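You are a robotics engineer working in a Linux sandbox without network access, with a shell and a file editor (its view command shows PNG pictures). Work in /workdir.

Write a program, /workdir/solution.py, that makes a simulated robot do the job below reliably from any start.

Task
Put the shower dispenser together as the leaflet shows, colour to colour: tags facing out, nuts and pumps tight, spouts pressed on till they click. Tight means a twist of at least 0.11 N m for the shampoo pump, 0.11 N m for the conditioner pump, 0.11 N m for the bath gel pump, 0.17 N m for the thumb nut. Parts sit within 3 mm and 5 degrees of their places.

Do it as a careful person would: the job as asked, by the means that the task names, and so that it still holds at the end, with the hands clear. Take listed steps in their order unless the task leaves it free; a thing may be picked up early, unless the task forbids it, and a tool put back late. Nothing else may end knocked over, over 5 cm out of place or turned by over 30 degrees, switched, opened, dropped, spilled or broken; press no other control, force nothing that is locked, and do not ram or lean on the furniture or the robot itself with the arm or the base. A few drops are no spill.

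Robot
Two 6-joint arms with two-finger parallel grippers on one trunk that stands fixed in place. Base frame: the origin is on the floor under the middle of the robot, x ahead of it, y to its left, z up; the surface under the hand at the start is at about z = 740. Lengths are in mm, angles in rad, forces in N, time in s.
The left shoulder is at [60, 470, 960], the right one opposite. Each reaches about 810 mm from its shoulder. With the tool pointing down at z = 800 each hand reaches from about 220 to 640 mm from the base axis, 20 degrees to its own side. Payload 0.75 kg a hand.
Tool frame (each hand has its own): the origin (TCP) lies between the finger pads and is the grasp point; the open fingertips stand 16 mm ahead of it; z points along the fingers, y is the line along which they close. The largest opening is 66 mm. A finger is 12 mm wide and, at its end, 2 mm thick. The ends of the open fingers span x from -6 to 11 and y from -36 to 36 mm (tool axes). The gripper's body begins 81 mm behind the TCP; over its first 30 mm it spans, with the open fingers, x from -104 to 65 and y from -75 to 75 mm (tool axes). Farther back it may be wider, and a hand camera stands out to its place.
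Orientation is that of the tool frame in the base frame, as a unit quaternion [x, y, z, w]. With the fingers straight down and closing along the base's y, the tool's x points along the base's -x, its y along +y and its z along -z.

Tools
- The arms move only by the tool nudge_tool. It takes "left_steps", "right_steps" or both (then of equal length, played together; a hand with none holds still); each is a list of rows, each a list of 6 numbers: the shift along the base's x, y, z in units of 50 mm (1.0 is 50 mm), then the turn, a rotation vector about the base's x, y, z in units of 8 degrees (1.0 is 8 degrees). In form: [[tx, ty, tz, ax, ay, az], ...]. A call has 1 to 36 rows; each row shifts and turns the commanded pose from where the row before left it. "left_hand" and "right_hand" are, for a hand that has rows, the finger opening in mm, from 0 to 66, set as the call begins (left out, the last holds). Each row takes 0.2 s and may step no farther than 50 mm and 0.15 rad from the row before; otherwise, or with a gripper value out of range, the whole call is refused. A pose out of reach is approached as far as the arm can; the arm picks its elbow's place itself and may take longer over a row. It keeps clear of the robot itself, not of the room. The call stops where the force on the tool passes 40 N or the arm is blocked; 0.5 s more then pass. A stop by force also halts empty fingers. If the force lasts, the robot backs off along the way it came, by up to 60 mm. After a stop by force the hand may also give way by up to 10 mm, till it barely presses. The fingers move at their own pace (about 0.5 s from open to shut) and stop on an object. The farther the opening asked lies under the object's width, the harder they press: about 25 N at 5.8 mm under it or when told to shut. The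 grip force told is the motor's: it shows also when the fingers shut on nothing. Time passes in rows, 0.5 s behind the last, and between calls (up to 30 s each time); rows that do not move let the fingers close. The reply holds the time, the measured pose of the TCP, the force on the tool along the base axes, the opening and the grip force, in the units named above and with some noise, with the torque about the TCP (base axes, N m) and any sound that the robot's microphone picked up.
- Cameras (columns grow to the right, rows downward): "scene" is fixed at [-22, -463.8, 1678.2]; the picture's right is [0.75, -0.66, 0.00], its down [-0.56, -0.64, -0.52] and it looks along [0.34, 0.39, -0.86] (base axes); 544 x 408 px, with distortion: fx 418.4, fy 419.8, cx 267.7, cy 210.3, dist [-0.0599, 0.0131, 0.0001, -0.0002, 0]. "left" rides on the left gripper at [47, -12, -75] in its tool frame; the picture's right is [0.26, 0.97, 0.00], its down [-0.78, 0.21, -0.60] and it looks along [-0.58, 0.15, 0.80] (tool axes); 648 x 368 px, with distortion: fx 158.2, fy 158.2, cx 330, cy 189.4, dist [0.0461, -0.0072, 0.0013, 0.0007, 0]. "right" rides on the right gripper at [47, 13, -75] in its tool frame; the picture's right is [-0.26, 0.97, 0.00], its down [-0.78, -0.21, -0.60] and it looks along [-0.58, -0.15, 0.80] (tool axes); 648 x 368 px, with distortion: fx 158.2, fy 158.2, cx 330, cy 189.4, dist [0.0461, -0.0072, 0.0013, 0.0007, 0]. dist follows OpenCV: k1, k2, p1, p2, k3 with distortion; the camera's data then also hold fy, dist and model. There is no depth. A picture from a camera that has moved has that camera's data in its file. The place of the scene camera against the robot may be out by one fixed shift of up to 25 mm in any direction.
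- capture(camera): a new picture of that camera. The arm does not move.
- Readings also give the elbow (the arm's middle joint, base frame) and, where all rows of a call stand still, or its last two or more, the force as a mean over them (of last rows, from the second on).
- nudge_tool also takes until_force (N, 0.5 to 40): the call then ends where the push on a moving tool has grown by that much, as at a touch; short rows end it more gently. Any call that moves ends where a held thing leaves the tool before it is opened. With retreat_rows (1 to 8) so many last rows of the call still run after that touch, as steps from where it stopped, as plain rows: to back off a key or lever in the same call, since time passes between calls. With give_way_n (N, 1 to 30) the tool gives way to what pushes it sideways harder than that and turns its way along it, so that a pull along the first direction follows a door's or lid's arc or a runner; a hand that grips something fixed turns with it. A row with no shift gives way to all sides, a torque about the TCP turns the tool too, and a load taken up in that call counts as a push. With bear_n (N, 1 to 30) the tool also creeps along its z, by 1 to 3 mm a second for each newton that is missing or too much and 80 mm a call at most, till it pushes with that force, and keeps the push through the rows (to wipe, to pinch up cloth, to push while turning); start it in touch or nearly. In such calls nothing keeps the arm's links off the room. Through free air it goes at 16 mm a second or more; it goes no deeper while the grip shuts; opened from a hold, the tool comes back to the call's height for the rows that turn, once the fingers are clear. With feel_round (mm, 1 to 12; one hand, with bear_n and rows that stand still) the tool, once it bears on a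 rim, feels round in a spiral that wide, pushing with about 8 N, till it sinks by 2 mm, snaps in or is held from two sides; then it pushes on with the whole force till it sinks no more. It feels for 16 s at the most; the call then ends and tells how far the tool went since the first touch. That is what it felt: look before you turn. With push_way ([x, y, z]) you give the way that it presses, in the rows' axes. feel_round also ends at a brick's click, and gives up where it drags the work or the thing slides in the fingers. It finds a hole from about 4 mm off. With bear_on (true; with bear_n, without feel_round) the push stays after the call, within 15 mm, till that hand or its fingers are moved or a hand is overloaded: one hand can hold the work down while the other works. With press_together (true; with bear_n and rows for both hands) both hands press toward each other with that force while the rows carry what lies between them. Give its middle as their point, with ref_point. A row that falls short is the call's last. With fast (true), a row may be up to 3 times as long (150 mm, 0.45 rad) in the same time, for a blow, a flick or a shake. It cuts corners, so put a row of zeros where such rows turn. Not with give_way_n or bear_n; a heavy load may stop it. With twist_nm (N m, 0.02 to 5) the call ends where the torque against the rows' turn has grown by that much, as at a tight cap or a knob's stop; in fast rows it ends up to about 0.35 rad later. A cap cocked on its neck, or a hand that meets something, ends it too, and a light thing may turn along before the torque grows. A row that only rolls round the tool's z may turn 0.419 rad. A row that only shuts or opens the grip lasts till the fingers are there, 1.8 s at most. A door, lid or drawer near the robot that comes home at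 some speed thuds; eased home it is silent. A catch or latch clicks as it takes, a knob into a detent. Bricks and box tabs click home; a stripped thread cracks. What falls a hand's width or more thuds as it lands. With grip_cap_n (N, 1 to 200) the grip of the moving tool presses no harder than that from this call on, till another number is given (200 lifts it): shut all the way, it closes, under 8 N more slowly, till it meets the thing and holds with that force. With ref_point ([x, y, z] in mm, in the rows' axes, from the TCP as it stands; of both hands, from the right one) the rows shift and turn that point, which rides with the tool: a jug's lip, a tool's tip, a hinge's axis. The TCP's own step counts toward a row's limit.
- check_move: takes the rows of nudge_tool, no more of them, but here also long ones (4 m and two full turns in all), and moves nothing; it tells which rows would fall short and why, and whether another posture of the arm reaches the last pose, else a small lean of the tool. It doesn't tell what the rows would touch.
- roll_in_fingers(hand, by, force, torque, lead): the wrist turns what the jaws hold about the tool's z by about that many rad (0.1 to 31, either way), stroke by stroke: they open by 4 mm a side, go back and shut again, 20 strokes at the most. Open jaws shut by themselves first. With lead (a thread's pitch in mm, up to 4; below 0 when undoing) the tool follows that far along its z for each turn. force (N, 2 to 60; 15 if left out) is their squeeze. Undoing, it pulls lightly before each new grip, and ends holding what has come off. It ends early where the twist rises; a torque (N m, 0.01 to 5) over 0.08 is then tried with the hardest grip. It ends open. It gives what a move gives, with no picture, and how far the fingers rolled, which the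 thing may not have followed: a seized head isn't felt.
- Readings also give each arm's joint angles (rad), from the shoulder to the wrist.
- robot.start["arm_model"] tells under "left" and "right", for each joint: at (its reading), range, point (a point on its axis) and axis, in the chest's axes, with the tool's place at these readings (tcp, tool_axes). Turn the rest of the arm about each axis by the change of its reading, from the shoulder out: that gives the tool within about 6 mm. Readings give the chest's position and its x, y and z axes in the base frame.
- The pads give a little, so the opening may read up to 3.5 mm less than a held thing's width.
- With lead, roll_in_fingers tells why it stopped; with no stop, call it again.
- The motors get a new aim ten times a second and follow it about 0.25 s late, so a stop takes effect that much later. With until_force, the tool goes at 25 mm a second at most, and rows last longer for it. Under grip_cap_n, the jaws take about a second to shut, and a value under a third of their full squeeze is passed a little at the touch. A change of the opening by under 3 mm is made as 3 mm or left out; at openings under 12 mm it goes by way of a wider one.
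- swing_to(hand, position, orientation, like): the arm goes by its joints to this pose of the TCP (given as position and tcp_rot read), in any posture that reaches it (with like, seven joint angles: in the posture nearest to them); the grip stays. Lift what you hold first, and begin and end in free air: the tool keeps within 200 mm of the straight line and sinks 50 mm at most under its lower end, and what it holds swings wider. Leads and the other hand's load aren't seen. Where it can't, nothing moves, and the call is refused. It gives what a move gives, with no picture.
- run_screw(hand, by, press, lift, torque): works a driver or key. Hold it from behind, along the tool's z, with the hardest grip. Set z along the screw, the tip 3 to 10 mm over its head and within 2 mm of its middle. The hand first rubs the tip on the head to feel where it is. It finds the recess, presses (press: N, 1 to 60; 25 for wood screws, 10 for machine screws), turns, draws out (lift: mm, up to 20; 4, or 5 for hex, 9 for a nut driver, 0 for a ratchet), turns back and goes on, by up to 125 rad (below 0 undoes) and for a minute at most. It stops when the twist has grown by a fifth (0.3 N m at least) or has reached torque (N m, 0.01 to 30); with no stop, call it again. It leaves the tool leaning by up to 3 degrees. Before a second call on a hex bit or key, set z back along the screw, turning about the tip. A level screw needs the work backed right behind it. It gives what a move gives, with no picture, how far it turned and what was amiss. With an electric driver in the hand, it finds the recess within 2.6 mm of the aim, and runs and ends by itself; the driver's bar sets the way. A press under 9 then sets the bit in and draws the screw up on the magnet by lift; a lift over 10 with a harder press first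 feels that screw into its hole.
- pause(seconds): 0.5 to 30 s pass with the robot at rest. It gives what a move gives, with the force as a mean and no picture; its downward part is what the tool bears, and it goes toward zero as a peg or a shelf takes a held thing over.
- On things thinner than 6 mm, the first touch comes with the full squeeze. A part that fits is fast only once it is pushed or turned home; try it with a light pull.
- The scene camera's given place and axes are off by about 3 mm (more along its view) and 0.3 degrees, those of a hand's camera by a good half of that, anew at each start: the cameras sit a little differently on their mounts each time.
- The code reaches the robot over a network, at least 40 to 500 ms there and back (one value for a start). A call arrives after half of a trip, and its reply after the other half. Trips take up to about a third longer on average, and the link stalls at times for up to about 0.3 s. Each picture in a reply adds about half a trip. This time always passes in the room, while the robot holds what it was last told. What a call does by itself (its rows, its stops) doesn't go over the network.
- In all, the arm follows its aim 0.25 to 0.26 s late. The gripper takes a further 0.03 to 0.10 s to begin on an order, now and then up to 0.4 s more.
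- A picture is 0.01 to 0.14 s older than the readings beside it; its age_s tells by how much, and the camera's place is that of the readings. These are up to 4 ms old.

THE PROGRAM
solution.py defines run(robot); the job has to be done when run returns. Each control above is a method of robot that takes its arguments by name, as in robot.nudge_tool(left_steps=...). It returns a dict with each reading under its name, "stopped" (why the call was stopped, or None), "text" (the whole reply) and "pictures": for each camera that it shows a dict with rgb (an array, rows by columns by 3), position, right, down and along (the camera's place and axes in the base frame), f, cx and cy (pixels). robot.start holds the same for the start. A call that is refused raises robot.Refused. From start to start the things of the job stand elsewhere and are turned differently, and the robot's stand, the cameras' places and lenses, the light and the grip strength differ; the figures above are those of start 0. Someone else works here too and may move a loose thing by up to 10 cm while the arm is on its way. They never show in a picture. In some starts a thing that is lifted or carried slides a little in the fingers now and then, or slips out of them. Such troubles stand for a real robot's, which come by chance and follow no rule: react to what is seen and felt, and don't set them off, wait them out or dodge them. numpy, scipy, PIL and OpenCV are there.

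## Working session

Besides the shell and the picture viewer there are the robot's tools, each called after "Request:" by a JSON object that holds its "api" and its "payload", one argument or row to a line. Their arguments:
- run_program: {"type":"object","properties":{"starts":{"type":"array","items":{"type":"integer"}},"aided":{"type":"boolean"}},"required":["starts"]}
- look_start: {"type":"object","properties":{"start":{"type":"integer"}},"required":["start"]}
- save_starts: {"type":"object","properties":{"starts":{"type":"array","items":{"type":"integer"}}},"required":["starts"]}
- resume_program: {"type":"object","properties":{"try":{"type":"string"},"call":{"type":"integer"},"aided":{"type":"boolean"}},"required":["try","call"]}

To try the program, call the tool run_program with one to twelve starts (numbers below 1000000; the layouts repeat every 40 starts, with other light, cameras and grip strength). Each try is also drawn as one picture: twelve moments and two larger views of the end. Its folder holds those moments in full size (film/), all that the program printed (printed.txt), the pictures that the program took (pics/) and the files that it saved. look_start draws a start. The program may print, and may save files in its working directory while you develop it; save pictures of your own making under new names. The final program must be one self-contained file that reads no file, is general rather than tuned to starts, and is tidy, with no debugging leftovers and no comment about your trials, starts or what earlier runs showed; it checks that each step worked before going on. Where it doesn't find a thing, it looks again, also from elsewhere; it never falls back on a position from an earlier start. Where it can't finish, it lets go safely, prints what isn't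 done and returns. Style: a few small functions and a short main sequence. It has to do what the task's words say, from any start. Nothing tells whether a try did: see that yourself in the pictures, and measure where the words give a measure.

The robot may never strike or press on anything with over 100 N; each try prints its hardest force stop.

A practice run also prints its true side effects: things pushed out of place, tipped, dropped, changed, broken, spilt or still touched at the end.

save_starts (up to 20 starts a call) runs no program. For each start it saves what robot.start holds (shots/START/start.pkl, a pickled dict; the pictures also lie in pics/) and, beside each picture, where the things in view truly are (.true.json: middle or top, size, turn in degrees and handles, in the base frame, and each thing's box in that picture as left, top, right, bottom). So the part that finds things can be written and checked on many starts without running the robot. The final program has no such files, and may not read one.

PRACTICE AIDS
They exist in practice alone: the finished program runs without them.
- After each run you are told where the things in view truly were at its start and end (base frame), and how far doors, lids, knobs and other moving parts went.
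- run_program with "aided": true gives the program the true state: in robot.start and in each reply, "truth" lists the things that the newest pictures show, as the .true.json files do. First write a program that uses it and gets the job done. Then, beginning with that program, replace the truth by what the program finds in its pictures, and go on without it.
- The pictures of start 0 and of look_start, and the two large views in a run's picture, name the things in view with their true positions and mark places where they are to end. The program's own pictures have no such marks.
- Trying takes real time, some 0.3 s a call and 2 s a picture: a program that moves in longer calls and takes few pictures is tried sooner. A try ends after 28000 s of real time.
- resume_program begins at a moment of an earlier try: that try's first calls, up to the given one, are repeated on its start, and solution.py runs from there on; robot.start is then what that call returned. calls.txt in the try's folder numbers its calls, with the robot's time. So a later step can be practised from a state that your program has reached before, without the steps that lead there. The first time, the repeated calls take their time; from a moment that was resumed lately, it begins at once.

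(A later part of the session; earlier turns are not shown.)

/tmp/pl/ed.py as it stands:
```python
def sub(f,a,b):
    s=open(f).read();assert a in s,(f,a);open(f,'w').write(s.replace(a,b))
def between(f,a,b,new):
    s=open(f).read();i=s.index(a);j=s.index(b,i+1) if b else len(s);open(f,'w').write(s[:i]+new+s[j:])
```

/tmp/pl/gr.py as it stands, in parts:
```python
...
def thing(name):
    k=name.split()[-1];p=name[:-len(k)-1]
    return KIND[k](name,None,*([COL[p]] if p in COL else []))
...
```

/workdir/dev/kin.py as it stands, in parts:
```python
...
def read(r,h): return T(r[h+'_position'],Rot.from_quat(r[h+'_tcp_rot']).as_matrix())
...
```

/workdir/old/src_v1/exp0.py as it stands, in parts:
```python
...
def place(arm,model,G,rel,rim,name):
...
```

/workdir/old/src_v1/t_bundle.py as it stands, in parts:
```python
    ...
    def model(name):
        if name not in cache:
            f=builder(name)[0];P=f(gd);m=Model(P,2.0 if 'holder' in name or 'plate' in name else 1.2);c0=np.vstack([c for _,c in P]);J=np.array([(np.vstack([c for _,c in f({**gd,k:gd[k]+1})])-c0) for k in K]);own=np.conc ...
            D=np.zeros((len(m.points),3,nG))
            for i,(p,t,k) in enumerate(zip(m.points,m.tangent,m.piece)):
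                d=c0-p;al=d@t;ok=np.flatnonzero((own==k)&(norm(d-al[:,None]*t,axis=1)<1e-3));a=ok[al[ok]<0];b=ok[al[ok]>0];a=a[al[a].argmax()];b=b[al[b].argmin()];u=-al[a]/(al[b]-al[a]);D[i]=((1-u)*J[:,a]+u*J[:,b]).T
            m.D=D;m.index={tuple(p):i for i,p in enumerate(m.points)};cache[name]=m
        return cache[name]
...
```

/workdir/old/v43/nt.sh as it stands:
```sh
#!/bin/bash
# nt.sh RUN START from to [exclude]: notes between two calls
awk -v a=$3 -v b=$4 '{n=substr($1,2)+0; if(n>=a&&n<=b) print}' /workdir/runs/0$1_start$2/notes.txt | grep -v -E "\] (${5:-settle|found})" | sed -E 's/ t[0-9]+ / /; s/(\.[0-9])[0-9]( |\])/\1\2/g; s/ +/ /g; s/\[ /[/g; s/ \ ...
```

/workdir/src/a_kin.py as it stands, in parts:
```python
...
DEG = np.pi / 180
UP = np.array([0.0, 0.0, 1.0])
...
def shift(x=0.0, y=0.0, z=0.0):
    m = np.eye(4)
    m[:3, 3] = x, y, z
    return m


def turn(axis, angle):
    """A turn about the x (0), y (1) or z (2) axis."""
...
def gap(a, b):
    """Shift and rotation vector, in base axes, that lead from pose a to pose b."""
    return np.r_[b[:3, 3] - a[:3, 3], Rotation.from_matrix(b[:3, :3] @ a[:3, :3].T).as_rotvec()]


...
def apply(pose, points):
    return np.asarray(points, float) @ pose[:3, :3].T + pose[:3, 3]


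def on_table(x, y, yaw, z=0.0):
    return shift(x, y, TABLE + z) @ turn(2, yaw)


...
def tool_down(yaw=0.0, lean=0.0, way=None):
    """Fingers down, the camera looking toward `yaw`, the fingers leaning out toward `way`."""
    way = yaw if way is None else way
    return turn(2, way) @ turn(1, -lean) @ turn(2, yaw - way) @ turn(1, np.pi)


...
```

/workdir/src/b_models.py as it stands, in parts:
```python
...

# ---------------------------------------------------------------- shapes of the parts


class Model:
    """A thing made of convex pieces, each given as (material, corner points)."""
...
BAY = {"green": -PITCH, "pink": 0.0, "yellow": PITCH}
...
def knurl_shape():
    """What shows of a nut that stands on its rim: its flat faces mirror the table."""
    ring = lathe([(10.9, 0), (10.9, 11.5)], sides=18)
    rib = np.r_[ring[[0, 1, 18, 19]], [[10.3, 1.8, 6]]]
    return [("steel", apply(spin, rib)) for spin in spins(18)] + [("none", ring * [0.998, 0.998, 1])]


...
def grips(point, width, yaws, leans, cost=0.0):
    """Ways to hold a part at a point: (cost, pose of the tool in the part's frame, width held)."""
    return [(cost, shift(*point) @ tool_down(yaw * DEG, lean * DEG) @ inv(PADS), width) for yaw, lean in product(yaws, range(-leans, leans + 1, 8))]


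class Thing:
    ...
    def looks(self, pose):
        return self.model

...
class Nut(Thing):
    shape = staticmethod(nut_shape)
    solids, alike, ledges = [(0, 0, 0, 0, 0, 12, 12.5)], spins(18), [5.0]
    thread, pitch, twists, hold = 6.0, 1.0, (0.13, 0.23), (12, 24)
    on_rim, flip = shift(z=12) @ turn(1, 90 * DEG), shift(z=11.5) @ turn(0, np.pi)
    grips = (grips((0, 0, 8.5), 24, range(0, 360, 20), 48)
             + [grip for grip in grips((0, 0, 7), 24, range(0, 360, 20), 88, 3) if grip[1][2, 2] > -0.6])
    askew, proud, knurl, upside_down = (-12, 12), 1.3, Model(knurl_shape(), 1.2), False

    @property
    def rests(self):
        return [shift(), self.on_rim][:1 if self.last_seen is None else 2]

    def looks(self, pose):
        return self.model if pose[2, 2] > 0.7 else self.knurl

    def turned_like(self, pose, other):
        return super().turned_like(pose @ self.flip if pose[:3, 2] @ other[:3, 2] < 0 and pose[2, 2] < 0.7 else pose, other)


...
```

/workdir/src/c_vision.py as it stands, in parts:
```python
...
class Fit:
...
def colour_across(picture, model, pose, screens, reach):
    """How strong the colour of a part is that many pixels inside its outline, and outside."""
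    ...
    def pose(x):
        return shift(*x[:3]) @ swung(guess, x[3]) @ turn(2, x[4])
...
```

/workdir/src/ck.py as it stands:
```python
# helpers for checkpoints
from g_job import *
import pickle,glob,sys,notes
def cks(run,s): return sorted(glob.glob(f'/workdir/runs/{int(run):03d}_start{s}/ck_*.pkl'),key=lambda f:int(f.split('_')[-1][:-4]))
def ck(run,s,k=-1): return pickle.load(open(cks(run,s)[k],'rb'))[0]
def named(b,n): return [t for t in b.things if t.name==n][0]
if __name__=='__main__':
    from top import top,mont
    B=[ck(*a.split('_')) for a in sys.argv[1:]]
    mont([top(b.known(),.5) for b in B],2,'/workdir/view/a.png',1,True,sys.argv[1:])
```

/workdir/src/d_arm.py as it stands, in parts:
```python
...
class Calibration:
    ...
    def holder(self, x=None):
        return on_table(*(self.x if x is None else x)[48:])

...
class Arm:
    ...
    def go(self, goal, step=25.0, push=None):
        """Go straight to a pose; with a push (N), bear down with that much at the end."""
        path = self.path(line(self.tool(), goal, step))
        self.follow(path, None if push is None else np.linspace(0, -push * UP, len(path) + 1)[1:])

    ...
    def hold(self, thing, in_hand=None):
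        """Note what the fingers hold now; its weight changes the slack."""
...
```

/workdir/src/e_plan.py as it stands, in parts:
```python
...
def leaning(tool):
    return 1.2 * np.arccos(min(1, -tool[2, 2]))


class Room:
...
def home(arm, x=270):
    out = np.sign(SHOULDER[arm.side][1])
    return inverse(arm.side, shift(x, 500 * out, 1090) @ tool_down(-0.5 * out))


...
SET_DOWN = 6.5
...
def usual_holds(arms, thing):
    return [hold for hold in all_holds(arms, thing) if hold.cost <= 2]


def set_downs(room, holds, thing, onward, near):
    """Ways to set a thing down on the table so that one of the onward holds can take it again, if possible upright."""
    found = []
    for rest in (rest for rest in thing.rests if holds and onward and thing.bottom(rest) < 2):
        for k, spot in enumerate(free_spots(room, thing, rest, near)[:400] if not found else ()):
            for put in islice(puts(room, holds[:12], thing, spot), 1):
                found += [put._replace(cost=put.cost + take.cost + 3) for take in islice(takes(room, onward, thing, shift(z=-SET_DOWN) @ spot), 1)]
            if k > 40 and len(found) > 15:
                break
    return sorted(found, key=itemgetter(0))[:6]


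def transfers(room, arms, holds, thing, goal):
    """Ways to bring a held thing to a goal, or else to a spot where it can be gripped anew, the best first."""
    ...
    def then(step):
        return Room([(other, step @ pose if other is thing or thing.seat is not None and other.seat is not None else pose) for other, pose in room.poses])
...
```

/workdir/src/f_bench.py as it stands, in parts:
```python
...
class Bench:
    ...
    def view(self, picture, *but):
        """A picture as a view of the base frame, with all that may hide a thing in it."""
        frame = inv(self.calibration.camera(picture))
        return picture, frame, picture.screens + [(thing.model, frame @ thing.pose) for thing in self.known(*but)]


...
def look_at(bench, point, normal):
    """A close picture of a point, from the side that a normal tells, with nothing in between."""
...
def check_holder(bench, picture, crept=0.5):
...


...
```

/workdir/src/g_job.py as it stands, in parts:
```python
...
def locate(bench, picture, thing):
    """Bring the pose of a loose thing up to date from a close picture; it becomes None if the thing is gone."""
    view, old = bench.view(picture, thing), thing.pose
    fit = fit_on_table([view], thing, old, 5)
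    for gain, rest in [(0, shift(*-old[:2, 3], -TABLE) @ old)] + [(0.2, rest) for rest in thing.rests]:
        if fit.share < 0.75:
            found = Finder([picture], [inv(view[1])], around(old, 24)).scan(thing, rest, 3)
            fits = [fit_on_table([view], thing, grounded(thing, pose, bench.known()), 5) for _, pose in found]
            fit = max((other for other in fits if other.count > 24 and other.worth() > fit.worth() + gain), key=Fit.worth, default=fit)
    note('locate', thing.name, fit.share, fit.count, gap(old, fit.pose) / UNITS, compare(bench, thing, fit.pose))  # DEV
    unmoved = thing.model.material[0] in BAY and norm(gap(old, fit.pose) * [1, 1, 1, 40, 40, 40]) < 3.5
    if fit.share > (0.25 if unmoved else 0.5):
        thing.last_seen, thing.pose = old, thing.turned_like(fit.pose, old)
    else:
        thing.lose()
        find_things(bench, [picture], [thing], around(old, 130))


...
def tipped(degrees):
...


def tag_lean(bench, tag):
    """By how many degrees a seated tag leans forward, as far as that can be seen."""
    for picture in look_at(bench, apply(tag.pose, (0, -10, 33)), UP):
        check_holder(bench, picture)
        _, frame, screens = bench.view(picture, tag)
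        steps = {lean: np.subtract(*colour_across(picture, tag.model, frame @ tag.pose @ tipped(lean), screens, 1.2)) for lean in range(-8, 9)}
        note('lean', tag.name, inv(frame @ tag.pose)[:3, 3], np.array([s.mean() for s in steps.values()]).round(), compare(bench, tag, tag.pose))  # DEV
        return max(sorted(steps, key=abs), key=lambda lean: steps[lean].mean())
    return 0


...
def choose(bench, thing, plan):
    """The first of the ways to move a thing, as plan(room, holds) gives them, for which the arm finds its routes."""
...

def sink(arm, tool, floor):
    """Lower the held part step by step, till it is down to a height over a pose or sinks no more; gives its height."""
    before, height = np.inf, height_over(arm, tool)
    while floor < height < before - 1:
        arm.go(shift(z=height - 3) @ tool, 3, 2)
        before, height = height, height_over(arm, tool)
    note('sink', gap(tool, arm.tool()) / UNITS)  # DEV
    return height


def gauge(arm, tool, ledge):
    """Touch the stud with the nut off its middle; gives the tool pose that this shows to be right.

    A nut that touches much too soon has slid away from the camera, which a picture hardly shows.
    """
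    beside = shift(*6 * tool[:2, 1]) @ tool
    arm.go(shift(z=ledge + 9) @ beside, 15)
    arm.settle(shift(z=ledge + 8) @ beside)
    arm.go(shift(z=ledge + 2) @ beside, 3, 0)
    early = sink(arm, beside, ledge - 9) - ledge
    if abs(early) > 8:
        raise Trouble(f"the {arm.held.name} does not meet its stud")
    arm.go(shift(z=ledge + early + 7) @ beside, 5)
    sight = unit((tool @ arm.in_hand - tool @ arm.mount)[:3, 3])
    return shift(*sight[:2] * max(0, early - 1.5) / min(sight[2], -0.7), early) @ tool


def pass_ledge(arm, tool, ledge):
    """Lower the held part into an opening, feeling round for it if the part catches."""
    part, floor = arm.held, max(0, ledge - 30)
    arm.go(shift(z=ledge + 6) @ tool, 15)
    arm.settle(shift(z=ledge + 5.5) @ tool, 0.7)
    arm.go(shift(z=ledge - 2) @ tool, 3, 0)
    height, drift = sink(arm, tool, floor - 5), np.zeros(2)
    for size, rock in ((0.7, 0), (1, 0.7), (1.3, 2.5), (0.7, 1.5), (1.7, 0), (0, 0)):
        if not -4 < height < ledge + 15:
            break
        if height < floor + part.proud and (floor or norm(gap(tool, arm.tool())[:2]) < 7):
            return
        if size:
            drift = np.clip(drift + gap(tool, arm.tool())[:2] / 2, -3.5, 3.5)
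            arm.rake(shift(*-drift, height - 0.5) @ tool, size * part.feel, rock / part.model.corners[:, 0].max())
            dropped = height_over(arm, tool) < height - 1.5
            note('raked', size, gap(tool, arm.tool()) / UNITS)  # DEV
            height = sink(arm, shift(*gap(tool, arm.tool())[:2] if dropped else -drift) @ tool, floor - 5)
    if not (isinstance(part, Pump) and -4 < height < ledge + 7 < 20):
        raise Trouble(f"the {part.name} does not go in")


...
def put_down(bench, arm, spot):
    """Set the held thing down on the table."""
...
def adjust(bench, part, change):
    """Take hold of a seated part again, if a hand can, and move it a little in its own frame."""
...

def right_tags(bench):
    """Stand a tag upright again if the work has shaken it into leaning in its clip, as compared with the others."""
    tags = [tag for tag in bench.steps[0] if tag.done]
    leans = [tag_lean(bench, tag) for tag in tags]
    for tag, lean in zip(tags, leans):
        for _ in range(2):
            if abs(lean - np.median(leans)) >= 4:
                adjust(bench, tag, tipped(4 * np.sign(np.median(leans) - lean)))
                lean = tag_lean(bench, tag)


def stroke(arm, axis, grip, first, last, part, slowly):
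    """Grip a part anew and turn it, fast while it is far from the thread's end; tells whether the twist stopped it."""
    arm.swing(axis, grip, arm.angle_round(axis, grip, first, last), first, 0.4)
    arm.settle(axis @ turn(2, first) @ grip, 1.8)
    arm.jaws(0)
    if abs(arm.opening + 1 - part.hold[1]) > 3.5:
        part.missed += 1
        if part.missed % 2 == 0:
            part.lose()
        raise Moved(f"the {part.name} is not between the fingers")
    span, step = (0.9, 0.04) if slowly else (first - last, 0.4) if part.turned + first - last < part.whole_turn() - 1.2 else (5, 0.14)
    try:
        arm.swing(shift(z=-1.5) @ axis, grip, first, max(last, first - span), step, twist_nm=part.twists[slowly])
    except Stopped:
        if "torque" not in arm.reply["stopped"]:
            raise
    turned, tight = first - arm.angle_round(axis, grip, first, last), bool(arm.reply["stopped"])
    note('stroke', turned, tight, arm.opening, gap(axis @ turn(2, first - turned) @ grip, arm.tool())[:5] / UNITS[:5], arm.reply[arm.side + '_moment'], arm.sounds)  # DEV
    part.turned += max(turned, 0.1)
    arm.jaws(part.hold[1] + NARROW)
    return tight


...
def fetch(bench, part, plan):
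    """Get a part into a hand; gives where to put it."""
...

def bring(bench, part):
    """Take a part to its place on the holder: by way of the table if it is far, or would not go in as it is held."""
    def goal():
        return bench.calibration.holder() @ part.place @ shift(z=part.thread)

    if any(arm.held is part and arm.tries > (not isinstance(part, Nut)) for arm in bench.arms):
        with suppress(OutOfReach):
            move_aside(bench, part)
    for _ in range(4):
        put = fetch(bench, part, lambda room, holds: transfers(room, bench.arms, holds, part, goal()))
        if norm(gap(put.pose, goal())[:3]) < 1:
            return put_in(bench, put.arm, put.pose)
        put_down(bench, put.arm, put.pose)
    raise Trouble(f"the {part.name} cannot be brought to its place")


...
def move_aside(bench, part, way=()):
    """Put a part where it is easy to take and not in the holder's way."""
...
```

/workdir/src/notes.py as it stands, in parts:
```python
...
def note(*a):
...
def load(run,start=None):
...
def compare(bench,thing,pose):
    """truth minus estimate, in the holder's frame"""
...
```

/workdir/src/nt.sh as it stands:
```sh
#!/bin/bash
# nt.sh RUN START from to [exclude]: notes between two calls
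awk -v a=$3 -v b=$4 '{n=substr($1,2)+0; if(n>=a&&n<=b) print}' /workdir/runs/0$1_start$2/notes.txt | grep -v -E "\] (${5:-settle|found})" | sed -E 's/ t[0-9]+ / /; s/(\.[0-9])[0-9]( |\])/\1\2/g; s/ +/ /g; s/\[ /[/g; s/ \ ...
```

```bash
cd /workdir; grep -h "lean " runs/05[46]_start*/notes.txt | cut -c1-260 | head -90
```

```text
[757 t1422 p131] lean shampoo tag [  19.92 -101.28  172.03] [24. 27. 33. 36. 38. 40. 40. 40. 37. 35. 31. 25. 20. 13.  8.  4. -1.] TRUE [-0.5  0.6  0. ] yaw 0 tilt 0
[759 t1428 p132] lean conditioner tag [ 19.53 -99.53 176.06] [66. 69. 81. 91. 92. 91. 87. 82. 75. 67. 58. 47. 37. 30. 22. 13. 10.] TRUE [0.6 0.3 0. ] yaw 0 tilt 0
[761 t1434 p133] lean bath gel tag [ 16.88 -98.54 176.49] [ 72.  78.  87. 106. 109. 109. 106. 100.  91.  80.  69.  57.  47.  37.  30.  22.  17.] TRUE [-0.3 -0.1  0. ] yaw 0 tilt 0
[1623 t3209 p544] lean shampoo tag [ 30.2  -92.21 178.39] [26. 28. 30. 32. 36. 40. 40. 38. 35. 32. 27. 22. 18. 12.  9.  5. -0.] TRUE [-0.5  1.   0. ] yaw 0 tilt 0
[1625 t3212 p545] lean conditioner tag [ 30.37 -92.08 172.97] [58. 61. 67. 67. 77. 84. 80. 75. 69. 62. 53. 47. 39. 33. 26. 20. 13.] TRUE [1.  1.1 0. ] yaw 0 tilt 0
[1627 t3214 p546] lean bath gel tag [ 31.35 -94.34 174.99] [63. 68. 73. 82. 97. 98. 97. 93. 88. 80. 71. 63. 53. 46. 37. 28. 25.] TRUE [0.3 1.2 0. ] yaw 0 tilt 0
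[1324 t3463 p370] lean shampoo tag [ -14.37 -102.38  178.3 ] [30. 32. 37. 40. 42. 43. 44. 42. 40. 37. 32. 27. 21. 14.  9.  3. -0.] TRUE [0.2 0.6 0. ] yaw 0 tilt 0
[1326 t3466 p371] lean conditioner tag [ -11.89 -101.74  169.41] [ 73.  82.  99. 105. 108. 110. 109. 104. 101.  95.  87.  76.  64.  54.  42.  34.  24.] TRUE [0.2 0.3 0. ] yaw -1 tilt 0
[1328 t3473 p372] lean bath gel tag [ -14.88 -100.29  173.91] [ 76.  83. 103. 111. 120. 126. 128. 128. 123. 118. 108.  97.  83.  70.  58.  45.  36.] TRUE [ 0.2 -0.   0. ] yaw 0 tilt 0
[709 t1585 p130] lean shampoo tag [  5.34 -99.6  174.72] [26. 28. 32. 38. 39. 39. 38. 35. 31. 26. 20. 15.  9.  3. -0. -5. -7.] TRUE [-0.1  1.1  0. ] yaw 0 tilt 0
[711 t1592 p131] lean conditioner tag [   4.62 -102.25  177.62] [55. 59. 76. 79. 79. 79. 75. 70. 64. 57. 48. 41. 30. 21. 17.  9.  6.] TRUE [0.5 0.9 0. ] yaw -1 tilt 0
[713 t1595 p132] lean bath gel tag [   4.96 -102.11  177.35] [ 70.  76.  99. 102. 103. 101.  95.  87.  78.  68.  55.  46.  36.  26.  20.  12.   9.] TRUE [0.  0.8 0. ] yaw 0 tilt 0
[773 t1457 p133] lean shampoo tag [-120.03   16.8   221.96] [ 7.  8.  9. 10. 12. 14. 16. 17. 18. 18. 18. 17. 16. 15. 13. 12. 10.] TRUE [1. 0. 0.] yaw 1 tilt 0
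[775 t1462 p134] lean conditioner tag [-122.51  -63.61  211.1 ] [26. 29. 32. 34. 37. 38. 40. 41. 40. 38. 37. 36. 32. 28. 23. 20. 14.] TRUE [0.2 0.2 0. ] yaw 0 tilt 0
[778 t1472 p135] lean bath gel tag [ 65.16 -66.12 174.77] [40. 47. 56. 63. 69. 74. 75. 72. 68. 63. 55. 47. 39. 28. 17.  7. -1.] TRUE [-0.7  1.4  0. ] yaw 0 tilt 0
[724 t1350 p128] lean shampoo tag [ 10.87 -94.29 171.78] [26. 29. 31. 33. 41. 42. 42. 41. 37. 32. 26. 20. 13.  7.  2. -4. -6.] TRUE [-0.8  0.6  0. ] yaw 0 tilt 0
[726 t1352 p129] lean conditioner tag [ 13.02 -97.28 171.19] [57. 61. 65. 85. 86. 86. 84. 78. 71. 62. 54. 43. 35. 24. 18. 13.  8.] TRUE [0.2 0.3 0. ] yaw 0 tilt 0
[728 t1358 p130] lean bath gel tag [ 12.23 -97.25 173.5 ] [ 68.  76.  80. 105. 110. 110. 107. 101.  92.  82.  70.  58.  46.  37.  30.  21.  16.] TRUE [0.2 1.  0. ] yaw 0 tilt 0
[691 t1259 p124] lean shampoo tag [ 28.52 -97.68 176.83] [26. 29. 34. 41. 46. 49. 52. 52. 50. 46. 40. 33. 25. 18. 11.  5.  0.] TRUE [ 0.6 -0.8  0. ] yaw 0 tilt 0
[693 t1261 p125] lean conditioner tag [ 27.42 -96.7  176.67] [ 61.  68.  76.  95. 102. 105. 105. 103.  96.  85.  74.  63.  50.  39.  29.  22.  11.] TRUE [-0.2  0.4  0. ] yaw 0 tilt 0
[695 t1263 p126] lean bath gel tag [ 25.74 -96.8  174.51] [ 76.  85.  94. 124. 130. 132. 128. 119. 105.  89.  74.  59.  45.  35.  25.  15.  11.] TRUE [1. 1. 0.] yaw 0 tilt 0
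[1858 t3572 p663] lean shampoo tag [  -6.38 -133.39  224.81] [-0. -0. -0. -0. -0. -0. -0.  0.  0.  0.  0.  0.  0. -0.  0. -0.  0.] TRUE [ 0.8 -0.   0. ] yaw 1 tilt 0
[1860 t3576 p664] lean conditioner tag [  -4.59 -129.82  217.57] [-0. -0. -0. -0. -0. -0.  0. -0. -0. -0. -0. -0. -0. -1. -1. -1. -1.] TRUE [0.8 0.3 0. ] yaw 0 tilt 0
[1862 t3580 p665] lean bath gel tag [  -5.68 -129.62  219.69] [ 0.  0.  0. -0. -0. -0. -0. -0. -0. -0. -0. -0. -0. -0. -0. -0. -0.] TRUE [-0.2  0.6  0. ] yaw 0 tilt 0
[1864 t3585 p666] lean shampoo tag [  -9.07 -131.93  218.74] [-0. -0. -0. -0. -0. -0. -0. -0. -0.  0.  0.  0.  0.  0.  0.  0.  0.] TRUE [ 0.8 -0.   0. ] yaw 1 tilt 0
[1866 t3589 p667] lean shampoo tag [ -10.54 -129.62  219.32] [-0. -0. -0. -0. -0. -0. -0. -0. -0.  0.  0.  0.  0.  0.  0.  1.  0.] TRUE [ 0.8 -0.   0. ] yaw 1 tilt 0
[1868 t3594 p668] lean bath gel tag [  -8.75 -128.94  219.28] [ 0.  0.  0.  0.  0.  0. -0. -0. -0. -0. -0. -0. -0. -0. -0. -0. -0.] TRUE [-0.2  0.6  0. ] yaw 0 tilt 0
[1870 t3598 p669] lean bath gel tag [  -9.13 -131.22  219.38] [-0. -0. -0. -0. -0. -0. -0. -0. -0. -0. -0. -0. -1. -0. -0. -0. -0.] TRUE [-0.2  0.6  0. ] yaw 0 tilt 0
[966 t1898 p164] lean shampoo tag [  13.44 -101.75  169.61] [24. 27. 34. 37. 39. 40. 40. 39. 37. 33. 30. 26. 21. 16. 12.  8.  5.] TRUE [-0.9 -0.5  0. ] yaw 0 tilt 0
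[968 t1904 p165] lean conditioner tag [ 13.07 -98.17 168.19] [23. 26. 29. 34. 40. 45. 49. 54. 59. 62. 65. 65. 64. 60. 55. 50. 42.] TRUE [-0.5 -1.2  0. ] yaw 0 tilt 6
[970 t1906 p166] lean bath gel tag [  9.89 -96.44 169.86] [64. 69. 74. 84. 89. 93. 94. 94. 91. 87. 80. 72. 64. 55. 48. 43. 35.] TRUE [-0.3 -1.   0. ] yaw 0 tilt 0
[981 t1937 p167] lean conditioner tag [ 12.77 -97.64 176.17] [55. 57. 59. 70. 69. 68. 66. 62. 57. 53. 46. 40. 35. 31. 26. 21. 17.] TRUE [-0.8 -0.3  0. ] yaw -1 tilt 0
[851 t1553 p141] lean shampoo tag [ 27.77 -91.89 169.57] [20. 22. 25. 27. 32. 37. 36. 34. 31. 26. 21. 15. 10.  5.  1. -2. -4.] TRUE [-0.8  0.9  0. ] yaw 0 tilt 0
[853 t1555 p142] lean conditioner tag [ 27.43 -92.46 174.06] [44. 48. 53. 57. 69. 76. 75. 71. 65. 57. 48. 39. 31. 23. 15. 10.  7.] TRUE [-0.   1.7  0. ] yaw 0 tilt 0
[855 t1557 p143] lean bath gel tag [ 27.45 -93.31 174.02] [ 50.  57.  64.  72.  94. 100. 102.  98.  91.  81.  69.  57.  44.  33.  24.  18.  12.] TRUE [-0.1  1.5  0. ] yaw 1 tilt 0
[940 t1864 p147] lean shampoo tag [-59.69 -82.21 176.65] [ 3.  4.  4.  5.  6.  7.  9. 12. 16. 18. 22. 23. 25. 25. 23. 20. 15.] TRUE [ 0.4 -0.7  0. ] yaw 0 tilt 6
[942 t1867 p148] lean conditioner tag [   1.76 -103.11  174.77] [ 50.  62.  74.  79.  82.  84.  81.  76.  68.  57.  44.  30.  17.   3.  -8. -15. -21.] TRUE [0.4 0.3 0. ] yaw 0 tilt 0
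[944 t1873 p149] lean bath gel tag [-82.4  -90.64 231.39] [13. 14. 16. 20. 23. 30. 35. 41. 47. 54. 61. 67. 71. 73. 72. 69. 62.] TRUE [-0.4 -0.9  0. ] yaw 0 tilt 6
[958 t1903 p150] lean conditioner tag [-89.54 -88.53 149.47] [ 47.  56.  63.  68.  69.  65.  62.  54.  47.  37.  26.  14.   3.  -4. -14. -20. -24.] TRUE [1.4 0.3 0. ] yaw 0 tilt 0
[969 t1928 p151] lean conditioner tag [-91.54 -89.43 149.38] [12. 15. 19. 23. 28. 36. 43. 49. 57. 62. 68. 70. 71. 68. 61. 50. 39.] TRUE [ 1.5 -0.7  0. ] yaw 0 tilt 6
[698 t1246 p121] lean shampoo tag [-21.21 -99.33 175.75] [24. 26. 32. 39. 42. 43. 44. 41. 38. 33. 27. 19. 13.  5.  1. -3. -8.] TRUE [ 1.6 -0.5  0. ] yaw 0 tilt 0
[700 t1249 p122] lean conditioner tag [-19.91 -98.07 170.78] [46. 53. 62. 78. 86. 93. 97. 97. 93. 86. 76. 65. 52. 39. 28. 19. 12.] TRUE [1. 0. 0.] yaw 0 tilt 0
[702 t1252 p123] lean bath gel tag [-23.01 -98.4  172.17] [ 56.  65.  77.  99. 112. 124. 131. 137. 135. 130. 115.  97.  79.  61.  46.  29.  25.] TRUE [ 1.2 -0.5  0. ] yaw 0 tilt 0
```

```bash
cd /workdir/src; ./nt.sh 56 223 425 520 'learn' | cut -c1-210 | head -90; grep -h -A3 "hover" ../runs/05[46]_start*/notes.txt | head -0; cat why.py
```

```text
[426 p91] STOPPED stopped in row 10 (right hand): the torque grew by the amount asked
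[426 p91] stroke 1.1 True 22.7 [0.5 0.1 -0.3 0.3 -0.1] [-0.13, 0.0, -0.1] 
[428 p91] settle 0 [-0.8 0.3 0.2 -0.0 0.4 -0.1]
[430 p91] STOPPED stopped in row 3 (right hand): the torque grew by the amount asked
[430 p91] stroke 0.0 True 23.2 [-0.3 -0.7 -0.4 -0.0 -0.2] [0.18, -0.09, 0.0] 
[432 p92] screwed 6.2 TRUE [-0.1 1.2 -0.5] yaw 50 tilt 0
[433 p92] ===== thumb nut real 951
[433 p92] chose thumb nut right 3.2 24 [257.2 89.2 873.5] 16.0 0
[435 p93] locate thumb nut 0.0 3 [-0.5 0.6 -0. -0. -0. -0.] TRUE [61.3 -40.4 -1.1] yaw 172 tilt 0
[466 p108] edge 170.00
[466 p108] found shampoo pump [0.5 0.8] [416.0 89.0 758.2 104.3 25.7 -117.9]
[466 p108] found conditioner pump [0.4 0.9] [539.9 -9.5 756.9 66.4 64.0 -73.7]
[466 p108] found bath gel pump [0.2 0.8] [499.6 -317.3 763.7 -19.7 78.8 23.3]
[466 p108] found shampoo spout [0.7 0.8] [501.3 -67.5 739.6 -0.0 0.0 149.3]
[466 p108] found conditioner spout [0.8 0.7] [234. -275.3 739.5 0.0 0.0 38.3]
[466 p108] found bath gel spout [0.8 0.6] [404.3 -180. 740.4 0.0 -0.1 -94.5]
[466 p108] found thumb nut [0.3 0.7] [188.2 -409.4 740.2 -0. 0.0 -0.]
[466 p108] chose thumb nut right 3.8 24 [257.2 89.2 873.5] 32.0 0
[469 p109] locate thumb nut 0.7 59 [0.3 0.6 0.8 -0.0 0. 0.] TRUE [-1.3 1.6 -1.1] yaw 172 tilt 0
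[475 p109] settle 3 [0.1 0.3 -0.3 -0.0 -0.1 -0.0]
[476 p109] grasp 24 23.4 33.0 [0.1 -0.2 -0.9 0.0 -0.0 -0.2]
[478 p110] in hand thumb nut [0.7 -0.3 0.2 0. -0.0 -0.]
[480 p111] in hand thumb nut [-0.9 -0.3 0.2 -0. -0.1 -0.]
[480 p111] hover TRUE [0.3 1. -1.] yaw 178 tilt 0
[482 p111] settle 1 [-0.5 0.2 -0.9 0.1 -0.2 0.1]
[484 p111] sink [-0.9 -0.1 10.2 -0.1 0.1 -0.3]
[490 p111] settle 3 [-0.9 1.9 -0.5 0.6 0.1 0.2]
[492 p111] sink [1.1 -0.9 0.7 -0.1 -0.4 -0.4]
[493 p112] in hand thumb nut [-0.0 0.0 0.0 0. -0.0 -0.]
[493 p112] passed 0.3 TRUE [0.9 0.2 -0.5] yaw 178 tilt 0
[495 p112] placed TRUE [14.9 2. -0.5] yaw 179 tilt 90
[495 p112] screw left 0.0 5.50
[503 p113] settle 3 [-1.2 0.5 0.3 0.1 -0.0 0.1]
[505 p113] stroke 5.5 False 23.8 [1.1 0.6 -0.7 0.1 -0.1] [0.14, 0.05, 0.0] 
[507 p113] settle 0 [-1.1 -0.2 0.1 0.0 0.0 0.5]
[508 p113] TROUBLE the thumb nut is not between the fingers
[512 p114] sight holder 0.6 577 [249.3 -39.3 740.9 -1.3 1.3 -91.1]
[512 p114] screw left 0.0 5.50
[517 p115] settle 1 [-0.5 0.1 -1.5 0.2 0.2 -0.1]
[518 p115] TROUBLE the thumb nut is not between the fingers
from ck import *
import time
def why(b,p):
    room=b.room(p);G=b.calibration.holder()@p.place@shift(z=p.thread);t=time.time()
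    tk=list(takes(room,all_holds(b.arms,p),p,p.pose));print(p.name,six_of(p.pose)/UNITS,'takes',len(tk),[(h.arm.side[0],h.width,round(h.cost,1)) for h in tk[:3]],'puts',[(h.arm.side[0],round(h.cost,1)) for h in islice(puts(room,all_holds(b.arms,p),p,G,p.ledges),3)],round(time.time()-t,1))
    for c in transfers(room,b.arms,tk,p,G):
        a=c.arm;load=load_points(p,inv(c.grip));t=time.time()
        print('  ',a.side,c.width,round(c.cost,1),c.pose[:3,3].round(),'way',c.then.way.round(),'free',[round(room.clearance(a,q,c.width,load),1) for q in(above(c.then),above(c))],bool(route(room,a,above(c.then),above(c),c.width,p,inv(c.grip))),bool(route(b.room(),a,a.q,above(c.then),c.width+WIDE)),round(time.time()-t,1))
if __name__=='__main__':
    for s,n in((61,'conditioner pump'),(79,'shampoo pump'),(75,'shampoo tag')):
        b=ck(40,s);why(b,named(b,n))
    b=ck(40,61);a=b.arms[1];room=b.room();t=time.time()
    for _ in range(200): room.clearance(a,a.q,30)
    print((time.time()-t)/200)
```

```bash
cd /workdir/src; cat > t_ga.py <<'E'
import glob,re,numpy as np
rows=[]
for f in sorted(glob.glob('/workdir/runs/05[0-6]_start*/notes.txt')):
    N=open(f).read().split('\n');part=''
    for k,l in enumerate(N):
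        if '=====' in l: part=l
        if 'hover TRUE' in l and 'nut' in part:
            t=[float(x) for x in re.findall(r'-?\d+\.\d*',l.split('TRUE')[1])[:3]];s=[];res=''
            for m in N[k+1:k+40]:
                if '] sink' in m: s.append([float(x) for x in re.findall(r'-?\d+\.\d*',m.split('sink')[1])[:3]])
                if 'placed' in m or 'TROUBLE' in m: res=m.split(']',1)[1][:60];break
            if s: print(f.split('/')[3],'true',t,'early %.1f'%(s[0][2]-5),'sinks',[x[2] for x in s[1:]],res)
E
python3 t_ga.py
```

```text
050_start119 true [-0.3, -2.0, -0.3] early 0.2 sinks [5.14, -0.04]  placed TRUE [ 0.  -1.  -0.5] yaw -92 tilt 0
050_start120 true [1.1, 0.3, 0.6] early -0.2 sinks [0.08]  placed TRUE [ 0.1  0.4 -0.5] yaw 79 tilt 0
050_start120 true [1.1, -3.1, -2.8] early 2.6 sinks [4.19, 0.24]  placed TRUE [ 0.7 -1.3 -0.5] yaw -131 tilt 0
050_start121 true [-1.0, 0.6, -0.8] early 1.0 sinks [4.48, 0.14]  placed TRUE [ 0.9 -0.5 -0.5] yaw -77 tilt 0
050_start121 true [-1.5, 1.4, -1.1] early 0.7 sinks [4.34, -0.72]  placed TRUE [-0.1  0.8 -0.5] yaw -91 tilt 0
050_start122 true [1.2, 2.6, -2.2] early 2.6 sinks [5.01, 5.21, 5.31, 0.2]  placed TRUE [ 0.6  0.8 -0.5] yaw 84 tilt 0
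050_start122 true [0.5, -1.6, -0.7] early 0.8 sinks [-0.02]  placed TRUE [ 0.5 -0.4 -0.5] yaw 178 tilt 0
050_start123 true [-1.1, -0.6, 0.8] early -1.0 sinks [5.01, -1.37]  placed TRUE [ 0.1 -0.5 -0.5] yaw -152 tilt 0
050_start123 true [0.2, -0.9, -0.8] early 0.2 sinks [-0.08]  placed TRUE [ 0.5  0.3 -0.5] yaw -112 tilt 0
050_start124 true [-1.0, -0.2, -0.8] early 0.5 sinks [-0.5]  placed TRUE [-0.1 -0.2 -0.5] yaw -90 tilt 0
050_start124 true [2.6, -1.1, -0.5] early 0.5 sinks [0.18]  placed TRUE [-0.  -1.5 -0.5] yaw 173 tilt 0
050_start150 true [0.8, -0.8, -0.2] early -0.1 sinks [4.66, 4.45, 4.49, 4.78, 4.6, -0.57]  placed TRUE [-0.7 -0.1 -0.5] yaw 118 tilt 0
050_start150 true [0.2, 0.6, -0.5] early 0.6 sinks [4.85, -0.03]  placed TRUE [-0.3  0.4 -0.5] yaw 82 tilt 0
050_start151 true [1.3, -0.5, 0.9] early 1.8 sinks [3.1, -1.77]  placed TRUE [ 0.7  0.  -0.5] yaw 7 tilt 0
050_start151 true [0.5, -0.1, -1.2] early 0.8 sinks [5.13, 0.37]  placed TRUE [-0.1 -0.8 -0.5] yaw 150 tilt 0
050_start154 true [-0.9, -1.2, -1.4] early 1.3 sinks [4.93, -0.38]  placed TRUE [ 0.9  1.4 -0.5] yaw -160 tilt 0
050_start154 true [-0.8, -0.3, -2.9] early 1.6 sinks [5.29, 0.49]  placed TRUE [-0.1  0.5 -0.5] yaw 135 tilt 0
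050_start158 true [1.0, 2.7, -2.3] early 2.1 sinks [5.07, 0.08]  placed TRUE [ 0.1  1.1 -0.5] yaw -100 tilt 0
050_start158 true [0.6, -0.4, -0.8] early 1.0 sinks [0.09]  placed TRUE [ 0.2 -0.7 -0.5] yaw 130 tilt 0
050_start189 true [-0.5, -2.2, 0.4] early -0.3 sinks [4.98, 0.09]  placed TRUE [ 0.5 -1.4 -0.5] yaw 147 tilt 0
050_start189 true [1.1, -0.8, 0.8] early -1.0 sinks [0.11]  placed TRUE [-0.3 -1.6 -0.5] yaw -97 tilt 0
053_start125 true [0.1, 0.4, -0.5] early 0.2 sinks [0.04]  placed TRUE [-0.5  0.3 -0.5] yaw 124 tilt 0
053_start126 true [-1.5, 0.6, -1.1] early 1.2 sinks [5.04, 0.03]  placed TRUE [-0.4 -0.6 -0.5] yaw -46 tilt 0
053_start126 true [-1.1, 1.4, -1.1] early 0.8 sinks [-5.83]  TROUBLE the thumb nut does not go in
053_start128 true [-1.7, -0.5, -0.9] early 0.4 sinks [5.02, -0.17]  placed TRUE [-0.1  0.4 -0.5] yaw -118 tilt 0
053_start129 true [-2.6, 0.1, -1.2] early 0.5 sinks [4.99, 4.88, 0.1]  placed TRUE [-0.2  0.5 -0.5] yaw 33 tilt 0
053_start129 true [-1.5, 1.4, 0.0] early -0.6 sinks [-0.1]  placed TRUE [-0.2  0.3 -0.5] yaw 148 tilt 0
054_start131 true [1.3, -0.1, 0.0] early -0.0 sinks [0.04]  placed TRUE [ 0.8 -0.3 -0.5] yaw -127 tilt 0
054_start131 true [-0.2, 0.2, -0.9] early 0.3 sinks [4.85, -0.2]  placed TRUE [-0.7 -0.5 -0.5] yaw -26 tilt 0
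054_start132 true [-0.9, -0.5, -1.4] early 1.5 sinks [5.13, -0.06]  placed TRUE [ 0.2 -0.3 -0.5] yaw -36 tilt 0
054_start132 true [-0.1, -0.9, 0.8] early -1.6 sinks [4.91, -0.13]  placed TRUE [-0.6  0.3 -0.5] yaw -36 tilt 0
054_start133 true [-0.2, -1.7, -2.7] early 2.9 sinks [5.0, -0.4]  placed TRUE [-0.9  0.5 -0.5] yaw -164 tilt 0
054_start133 true [-2.2, -0.4, -1.3] early 0.8 sinks [4.27, 0.36]  placed TRUE [-0.9  0.8 -0.5] yaw -124 tilt 0
054_start134 true [-0.5, 1.1, -0.9] early 0.3 sinks [0.0]  placed TRUE [-0.6  0.4 -0.5] yaw -42 tilt 0
054_start134 true [-0.4, -0.1, -0.4] early 0.0 sinks [5.13, 5.13, 5.16, 0.15]  placed TRUE [ 0.3  0.7 -0.5] yaw 67 tilt 0
054_start135 true [-0.6, -4.2, 1.1] early -1.7 sinks [4.21, 4.2, 4.11, 1.61, -0.82]  placed TRUE [ 0.3  0.1 -0.5] yaw -95 tilt 0
054_start135 true [1.1, -1.7, 0.1] early -0.2 sinks [-0.14]  placed TRUE [-0.1 -0.3 -0.5] yaw 33 tilt 0
054_start136 true [-0.8, -1.1, 0.6] early -1.0 sinks [0.04]  placed TRUE [-0.4 -0.6 -0.5] yaw -98 tilt 0
054_start136 true [0.1, -1.1, -0.2] early -0.8 sinks [-0.33]  placed TRUE [-0.3 -1.2 -0.5] yaw 30 tilt 0
054_start137 true [-0.2, -0.1, -2.0] early 1.2 sinks [4.77, -0.06]  placed TRUE [-0.2 -0.5 -0.5] yaw -39 tilt 0
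054_start137 true [-0.2, 0.7, -1.2] early 0.9 sinks [0.27]  placed TRUE [-0.1  0.5 -0.5] yaw 127 tilt 0
054_start138 true [-2.1, -1.5, 0.5] early -0.5 sinks [4.93, 4.75, 5.12, 0.04]  placed TRUE [ 0.6  1.6 -0.5] yaw -152 tilt 0
054_start138 true [-1.5, 2.1, -1.1] early -0.1 sinks [4.47, 4.87, -0.34]  placed TRUE [-0.3  0.6 -0.5] yaw 148 tilt 0
054_start139 true [0.3, 0.9, -0.1] early -0.1 sinks [5.11, 0.26]  placed TRUE [ 0.5 -0.1 -0.5] yaw 102 tilt 0
054_start139 true [1.0, 1.9, -0.3] early 0.6 sinks [-0.19]  placed TRUE [ 0.3  0.9 -0.5] yaw 90 tilt 0
054_start140 true [-0.9, -1.8, -0.3] early -0.5 sinks [4.98, 0.47]  placed TRUE [ 0.4 -0.6 -0.5] yaw 37 tilt 0
054_start140 true [-0.1, 1.0, -1.0] early 0.2 sinks [-0.3]  placed TRUE [ 0.6  0.4 -0.5] yaw 77 tilt 0
054_start194 true [-0.7, 0.1, -2.4] early 1.8 sinks [-0.29]  placed TRUE [ 0.1 -0.3 -0.5] yaw -166 tilt 0
054_start194 true [0.5, 0.8, -0.0] early 0.0 sinks [0.15]  placed TRUE [ 0.1 -1.2 -0.5] yaw 132 tilt 0
054_start198 true [-0.8, -1.3, -1.6] early 0.7 sinks [-0.1]  placed TRUE [-0.2 -0.4 -0.5] yaw 132 tilt 0
054_start198 true [0.9, -1.8, -1.2] early 0.3 sinks [0.22]  placed TRUE [ 0.7 -1.  -0.5] yaw -99 tilt 0
056_start205 true [0.1, 1.2, -0.3] early 0.5 sinks [-0.19]  placed TRUE [ 0.7  0.6 -0.5] yaw -144 tilt 0
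056_start205 true [-1.0, 0.2, 0.3] early -0.8 sinks [0.07]  placed TRUE [-0.1 -0.3 -0.5] yaw 125 tilt 0
056_start206 true [0.0, 1.0, -1.2] early 1.1 sinks [-0.38]  placed TRUE [ 0.2  0.8 -0.5] yaw -59 tilt 0
056_start207 true [-1.4, -1.2, 0.5] early -1.2 sinks [5.06, 4.66, 4.37, 4.62, 4.65, -0.33]  placed TRUE [ 0.   0.  -0.5] yaw -170 tilt 0
056_start207 true [0.4, -1.9, 0.3] early -0.4 sinks [-0.01]  placed TRUE [ 0.1  0.8 -0.5] yaw 72 tilt 0
056_start208 true [-1.4, -1.0, 0.5] early -1.2 sinks [-0.1]  placed TRUE [-0.2 -0.6 -0.5] yaw -122 tilt 0
056_start208 true [0.5, -1.1, 0.2] early -0.4 sinks [5.24, 0.22]  placed TRUE [-0.5 -0.5 -0.5] yaw -46 tilt 0
056_start209 true [-0.5, 1.7, -0.1] early 0.2 sinks [-0.15]  placed TRUE [-0.1  1.2 -0.5] yaw 31 tilt 0
056_start209 true [-0.7, 2.2, 0.5] early -2.1 sinks [0.2]  placed TRUE [-0.5  0.3 -0.5] yaw 148 tilt 0
056_start210 true [0.6, 0.8, -1.2] early 1.9 sinks [-0.42]  placed TRUE [ 0.1  0.7 -0.5] yaw 153 tilt 0
056_start210 true [1.3, 0.7, -0.5] early 0.2 sinks [3.91, 4.02, -0.74]  placed TRUE [ 0.1 -0.2 -0.5] yaw 159 tilt 0
056_start221 true [0.0, -1.2, -1.0] early 0.2 sinks [4.38, 4.57, -0.24]  placed TRUE [-0.4  0.6 -0.5] yaw -90 tilt 0
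056_start221 true [0.9, -1.5, -3.0] early 2.6 sinks [-0.55]  placed TRUE [ 0.2 -0.7 -0.5] yaw 173 tilt 0
056_start223 true [0.4, -0.2, -1.9] early 1.5 sinks [4.52, -0.11]  placed TRUE [-0.1  0.2 -0.5] yaw 42 tilt 0
056_start223 true [0.3, 1.0, -1.0] early 5.2 sinks [0.76]  placed TRUE [14.9  2.  -0.5] yaw 179 tilt 90
056_start224 true [-0.0, -0.5, -1.0] early 0.4 sinks [-0.36]  placed TRUE [ 0.2 -0.8 -0.5] yaw 124 tilt 0
056_start224 true [0.0, 0.7, -1.0] early 0.4 sinks [-0.05]  placed TRUE [-0.   0.3 -0.5] yaw -89 tilt 0
056_start225 true [0.4, -0.1, -2.3] early 2.1 sinks [5.2, 0.13]  placed TRUE [ 0.8 -0.8 -0.5] yaw -4 tilt 0
056_start225 true [1.0, 0.4, -1.1] early 1.2 sinks [-0.43]  placed TRUE [ 0.8  0.2 -0.5] yaw -79 tilt 0
056_start226 true [0.2, -1.7, -2.1] early 1.9 sinks [0.17]  placed TRUE [-0.  -0.1 -0.5] yaw -66 tilt 0
056_start226 true [-0.5, -0.1, -0.6] early 0.1 sinks [0.39]  placed TRUE [-0.3  0.5 -0.5] yaw -145 tilt 0
056_start228 true [-0.1, -0.5, -1.0] early 0.5 sinks [-0.79]  placed TRUE [-0.  -1.1 -0.5] yaw 118 tilt 0
056_start228 true [1.0, -0.1, -1.3] early 1.3 sinks [0.22]  placed TRUE [-0.   0.9 -0.5] yaw 33 tilt 0
```

```bash
cd /workdir/src; cat > e.py <<'E'
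from ed import *
sub('b_models.py','''    grips = (grips((0, 0, 8.5), 24, range(0, 360, 20), 48)
             + [grip for grip in grips((0, 0, 7), 24, range(0, 360, 20), 88, 3) if grip[1][2, 2] > -0.6])
    askew, proud, knurl, upside_down = (-12, 12), 1.3, Model(knurl_shape(), 1.2), False
''','''    grips = (grips((0, 0, 8.5), 24, range(0, 360, 20), 48)
             + [(4, shift(z=5.75) @ spin @ turn(0, side * DEG) @ tool_down(0) @ shift(z=-6), 12) for spin, side in product(alike, (90, -90))])
    askew, firm, proud, knurl, upside_down = (-12, 12), 24, 1.3, Model(knurl_shape(), 1.2), False
''')
sub('g_job.py','''    unmoved = thing.model.material[0] in BAY and norm(gap(old, fit.pose) * [1, 1, 1, 40, 40, 40]) < 3.5
    if fit.share > (0.25 if unmoved else 0.5):''','''    distinct = thing.model.material[0] in BAY or thing.looks(old) is Nut.knurl
    if fit.share > (0.25 if distinct and norm(gap(old, fit.pose) * [1, 1, 1, 40, 40, 40]) < 3.5 else 0.5):''')
between('g_job.py','def tag_lean','\n\n# ------','''def tag_lean(bench, tag):
    """Which way a seated tag leans in its clip, as far as that can be seen: 1 for forward, -1 for back, else 0."""
    for picture in look_at(bench, apply(tag.pose, (0, -10, 33)), UP):
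        check_holder(bench, picture)
        _, frame, screens = bench.view(picture, tag)
        steps = [np.subtract(*colour_across(picture, tag.model, frame @ tag.pose @ tipped(lean), screens, 1.2)).mean() for lean in (-9, -2, 4)]
        note('lean', tag.name, np.round(steps), compare(bench, tag, tag.pose))  # DEV
        return np.argmax([steps[0], 1.15 * steps[1] + 3, steps[2]]) - 1
    return 0
''')
between('g_job.py','def right_tags','def stroke','''def right_tags(bench):
    """Stand a tag upright again if the work has shaken it into leaning in its clip."""
    for tag in bench.steps[0]:
        for _ in range(3):
            if not (lean := tag.done and tag_lean(bench, tag)):
                break
            adjust(bench, tag, tipped(-4 * lean))


''')
sub('g_job.py','def sink(arm, tool, floor):','def sink(arm, tool, floor, push=2):')
sub('g_job.py','arm.go(shift(z=height - 3) @ tool, 3, 2)','arm.go(shift(z=height - 3) @ tool, 3, push)')
sub('g_job.py','''    early = sink(arm, beside, ledge - 9) - ledge
''','''    early = sink(arm, beside, ledge - 9) - ledge
    if early > 2.5:
        early = sink(arm, beside, ledge - 9, 5) - ledge
''')
sub('g_job.py','''    if not (isinstance(part, Pump) and -4 < height < ledge + 7 < 20):''','''    if isinstance(part, Nut) and height <= -4:
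        part.upside_down = True
    if not (isinstance(part, Pump) and -4 < height < ledge + 7 < 20):''')
sub('e_plan.py','def set_downs(room, holds, thing, onward, near):','def set_downs(room, holds, thing, onward, near, rests=None):')
sub('e_plan.py','for rest in (rest for rest in thing.rests if holds','for rest in (rest for rest in rests or thing.rests if holds')
sub('g_job.py','''def bring(bench, part):''','''def turn_over(bench, nut):
    """Stand a nut that lies upside down on its rim, from where it can be taken the right way up."""
    def plan(room, holds):
        onward = [hold._replace(grip=nut.flip @ hold.grip) for hold in usual_holds(bench.arms, nut)]
        return set_downs(room, [hold for hold in holds if hold.grip[2, 2] > -0.72], nut, onward, (400, nut_side), [nut.on_rim])

    nut_side = 350 * np.sign((nut.last_seen if nut.pose is None else nut.pose)[1, 3])
    put = fetch(bench, nut, plan)
    put_down(bench, put.arm, put.pose)
    nut.pose, nut.upside_down = nut.pose @ nut.flip, False


def bring(bench, part):''')
sub('g_job.py','''            move_aside(bench, part)
    for _ in range(4):
        put = fetch''','''            move_aside(bench, part)
    if isinstance(part, Nut) and part.upside_down:
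        turn_over(bench, part)
    for _ in range(4):
        put = fetch''')
E
python3 e.py; cat > t_rp.py <<'E'
from ck import *
import time
for s0,n,c,yaw in((206,386,[648,-184,752],167),(223,518,[275,148,752],-87)):
    b,H=pickle.load(open(f'/workdir/runs/056_start{s0}/tk_{n}.pkl','rb'));nut=[t for t in b.steps[3] if not t.done][0];nut.seat=None
    for a in b.arms: a.held=None;a.q=home(a)
    G=b.calibration.holder()@nut.place@shift(z=6)
    for yaw in(0,45,90,135,180,270):
        nut.pose=nut.last_seen=on_table(*c[:2],yaw*DEG)@nut.on_rim;out=[]
        for k in range(4):
            t=time.time()
            try: put=choose(b,nut,lambda room,holds:transfers(room,b.arms,holds,nut,G))
            except Trouble as e: print(e);break
            print('   ',s0,yaw,'take lean',round(leaning(put.then.pose@put.grip)/1.2/DEG),'up',put.pose[2,2].round(1),'t',round(time.time()-t,1))
            if put.pose[2,3]>800: break
            nut.pose=shift(z=-SET_DOWN)@put.pose
    nut.pose=on_table(*c[:2],0);t=time.time()
    def plan(room, holds):
        onward = [hold._replace(grip=nut.flip @ hold.grip) for hold in usual_holds(b.arms, nut)]
        return set_downs(room, [hold for hold in holds if hold.grip[2, 2] > -0.72], nut, onward, (400, 350*np.sign(c[1])), [nut.on_rim])
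    try: put=choose(b,nut,plan);print('flip',put.pose[:3,2].round(1),round(time.time()-t,1))
    except Trouble as e: print(e)
E
export OMP_NUM_THREADS=1; time python3 t_rp.py
```

```text
chose thumb nut right 21.90 12 [305.95  35.   758.5 ] 10.00 0
    206 0 take lean 32 up 0.0 t 4.5
chose thumb nut right 4.37 24 [ 333.47 -168.19  873.5 ] 48.00 0
    206 0 take lean 42 up 1.0 t 0.7
no hand can move the thumb nut
no hand can move the thumb nut
no hand can move the thumb nut
no hand can move the thumb nut
no hand can move the thumb nut
no hand can move the thumb nut
chose thumb nut left 7.92 24 [258.54  88.48 873.5 ] 40.00 0
    223 0 take lean 51 up 1.0 t 0.5
chose thumb nut left 4.43 24 [258.54  88.48 873.5 ] 48.00 0
    223 45 take lean 42 up 1.0 t 0.5
chose thumb nut left 4.63 24 [258.54  88.48 873.5 ] 40.00 0
    223 90 take lean 50 up 1.0 t 0.6
chose thumb nut left 15.90 12 [357.26   7.74 758.5 ] 10.00 0
    223 135 take lean 30 up 0.0 t 9.1
chose thumb nut right 4.69 24 [258.54  88.48 873.5 ] 40.00 0
    223 135 take lean 50 up 1.0 t 0.5
chose thumb nut left 16.72 12 [357.26   7.74 758.5 ] 10.00 0
    223 180 take lean 50 up 0.0 t 9.0
chose thumb nut right 4.69 24 [258.54  88.48 873.5 ] 40.00 0
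    223 180 take lean 50 up 1.0 t 0.5
chose thumb nut left 19.07 12 [435.    10.95 758.5 ] 10.00 0
    223 270 take lean 32 up 0.0 t 6.2
chose thumb nut right 4.74 24 [258.54  88.48 873.5 ] 48.00 0
    223 270 take lean 42 up 1.0 t 0.5
chose thumb nut left 10.76 24 [435.   395.95 758.5 ] 42.00 0
flip [-0. -1.  0.] 3.4
real	0m39.714s
user	0m39.146s
sys	0m0.202s
```

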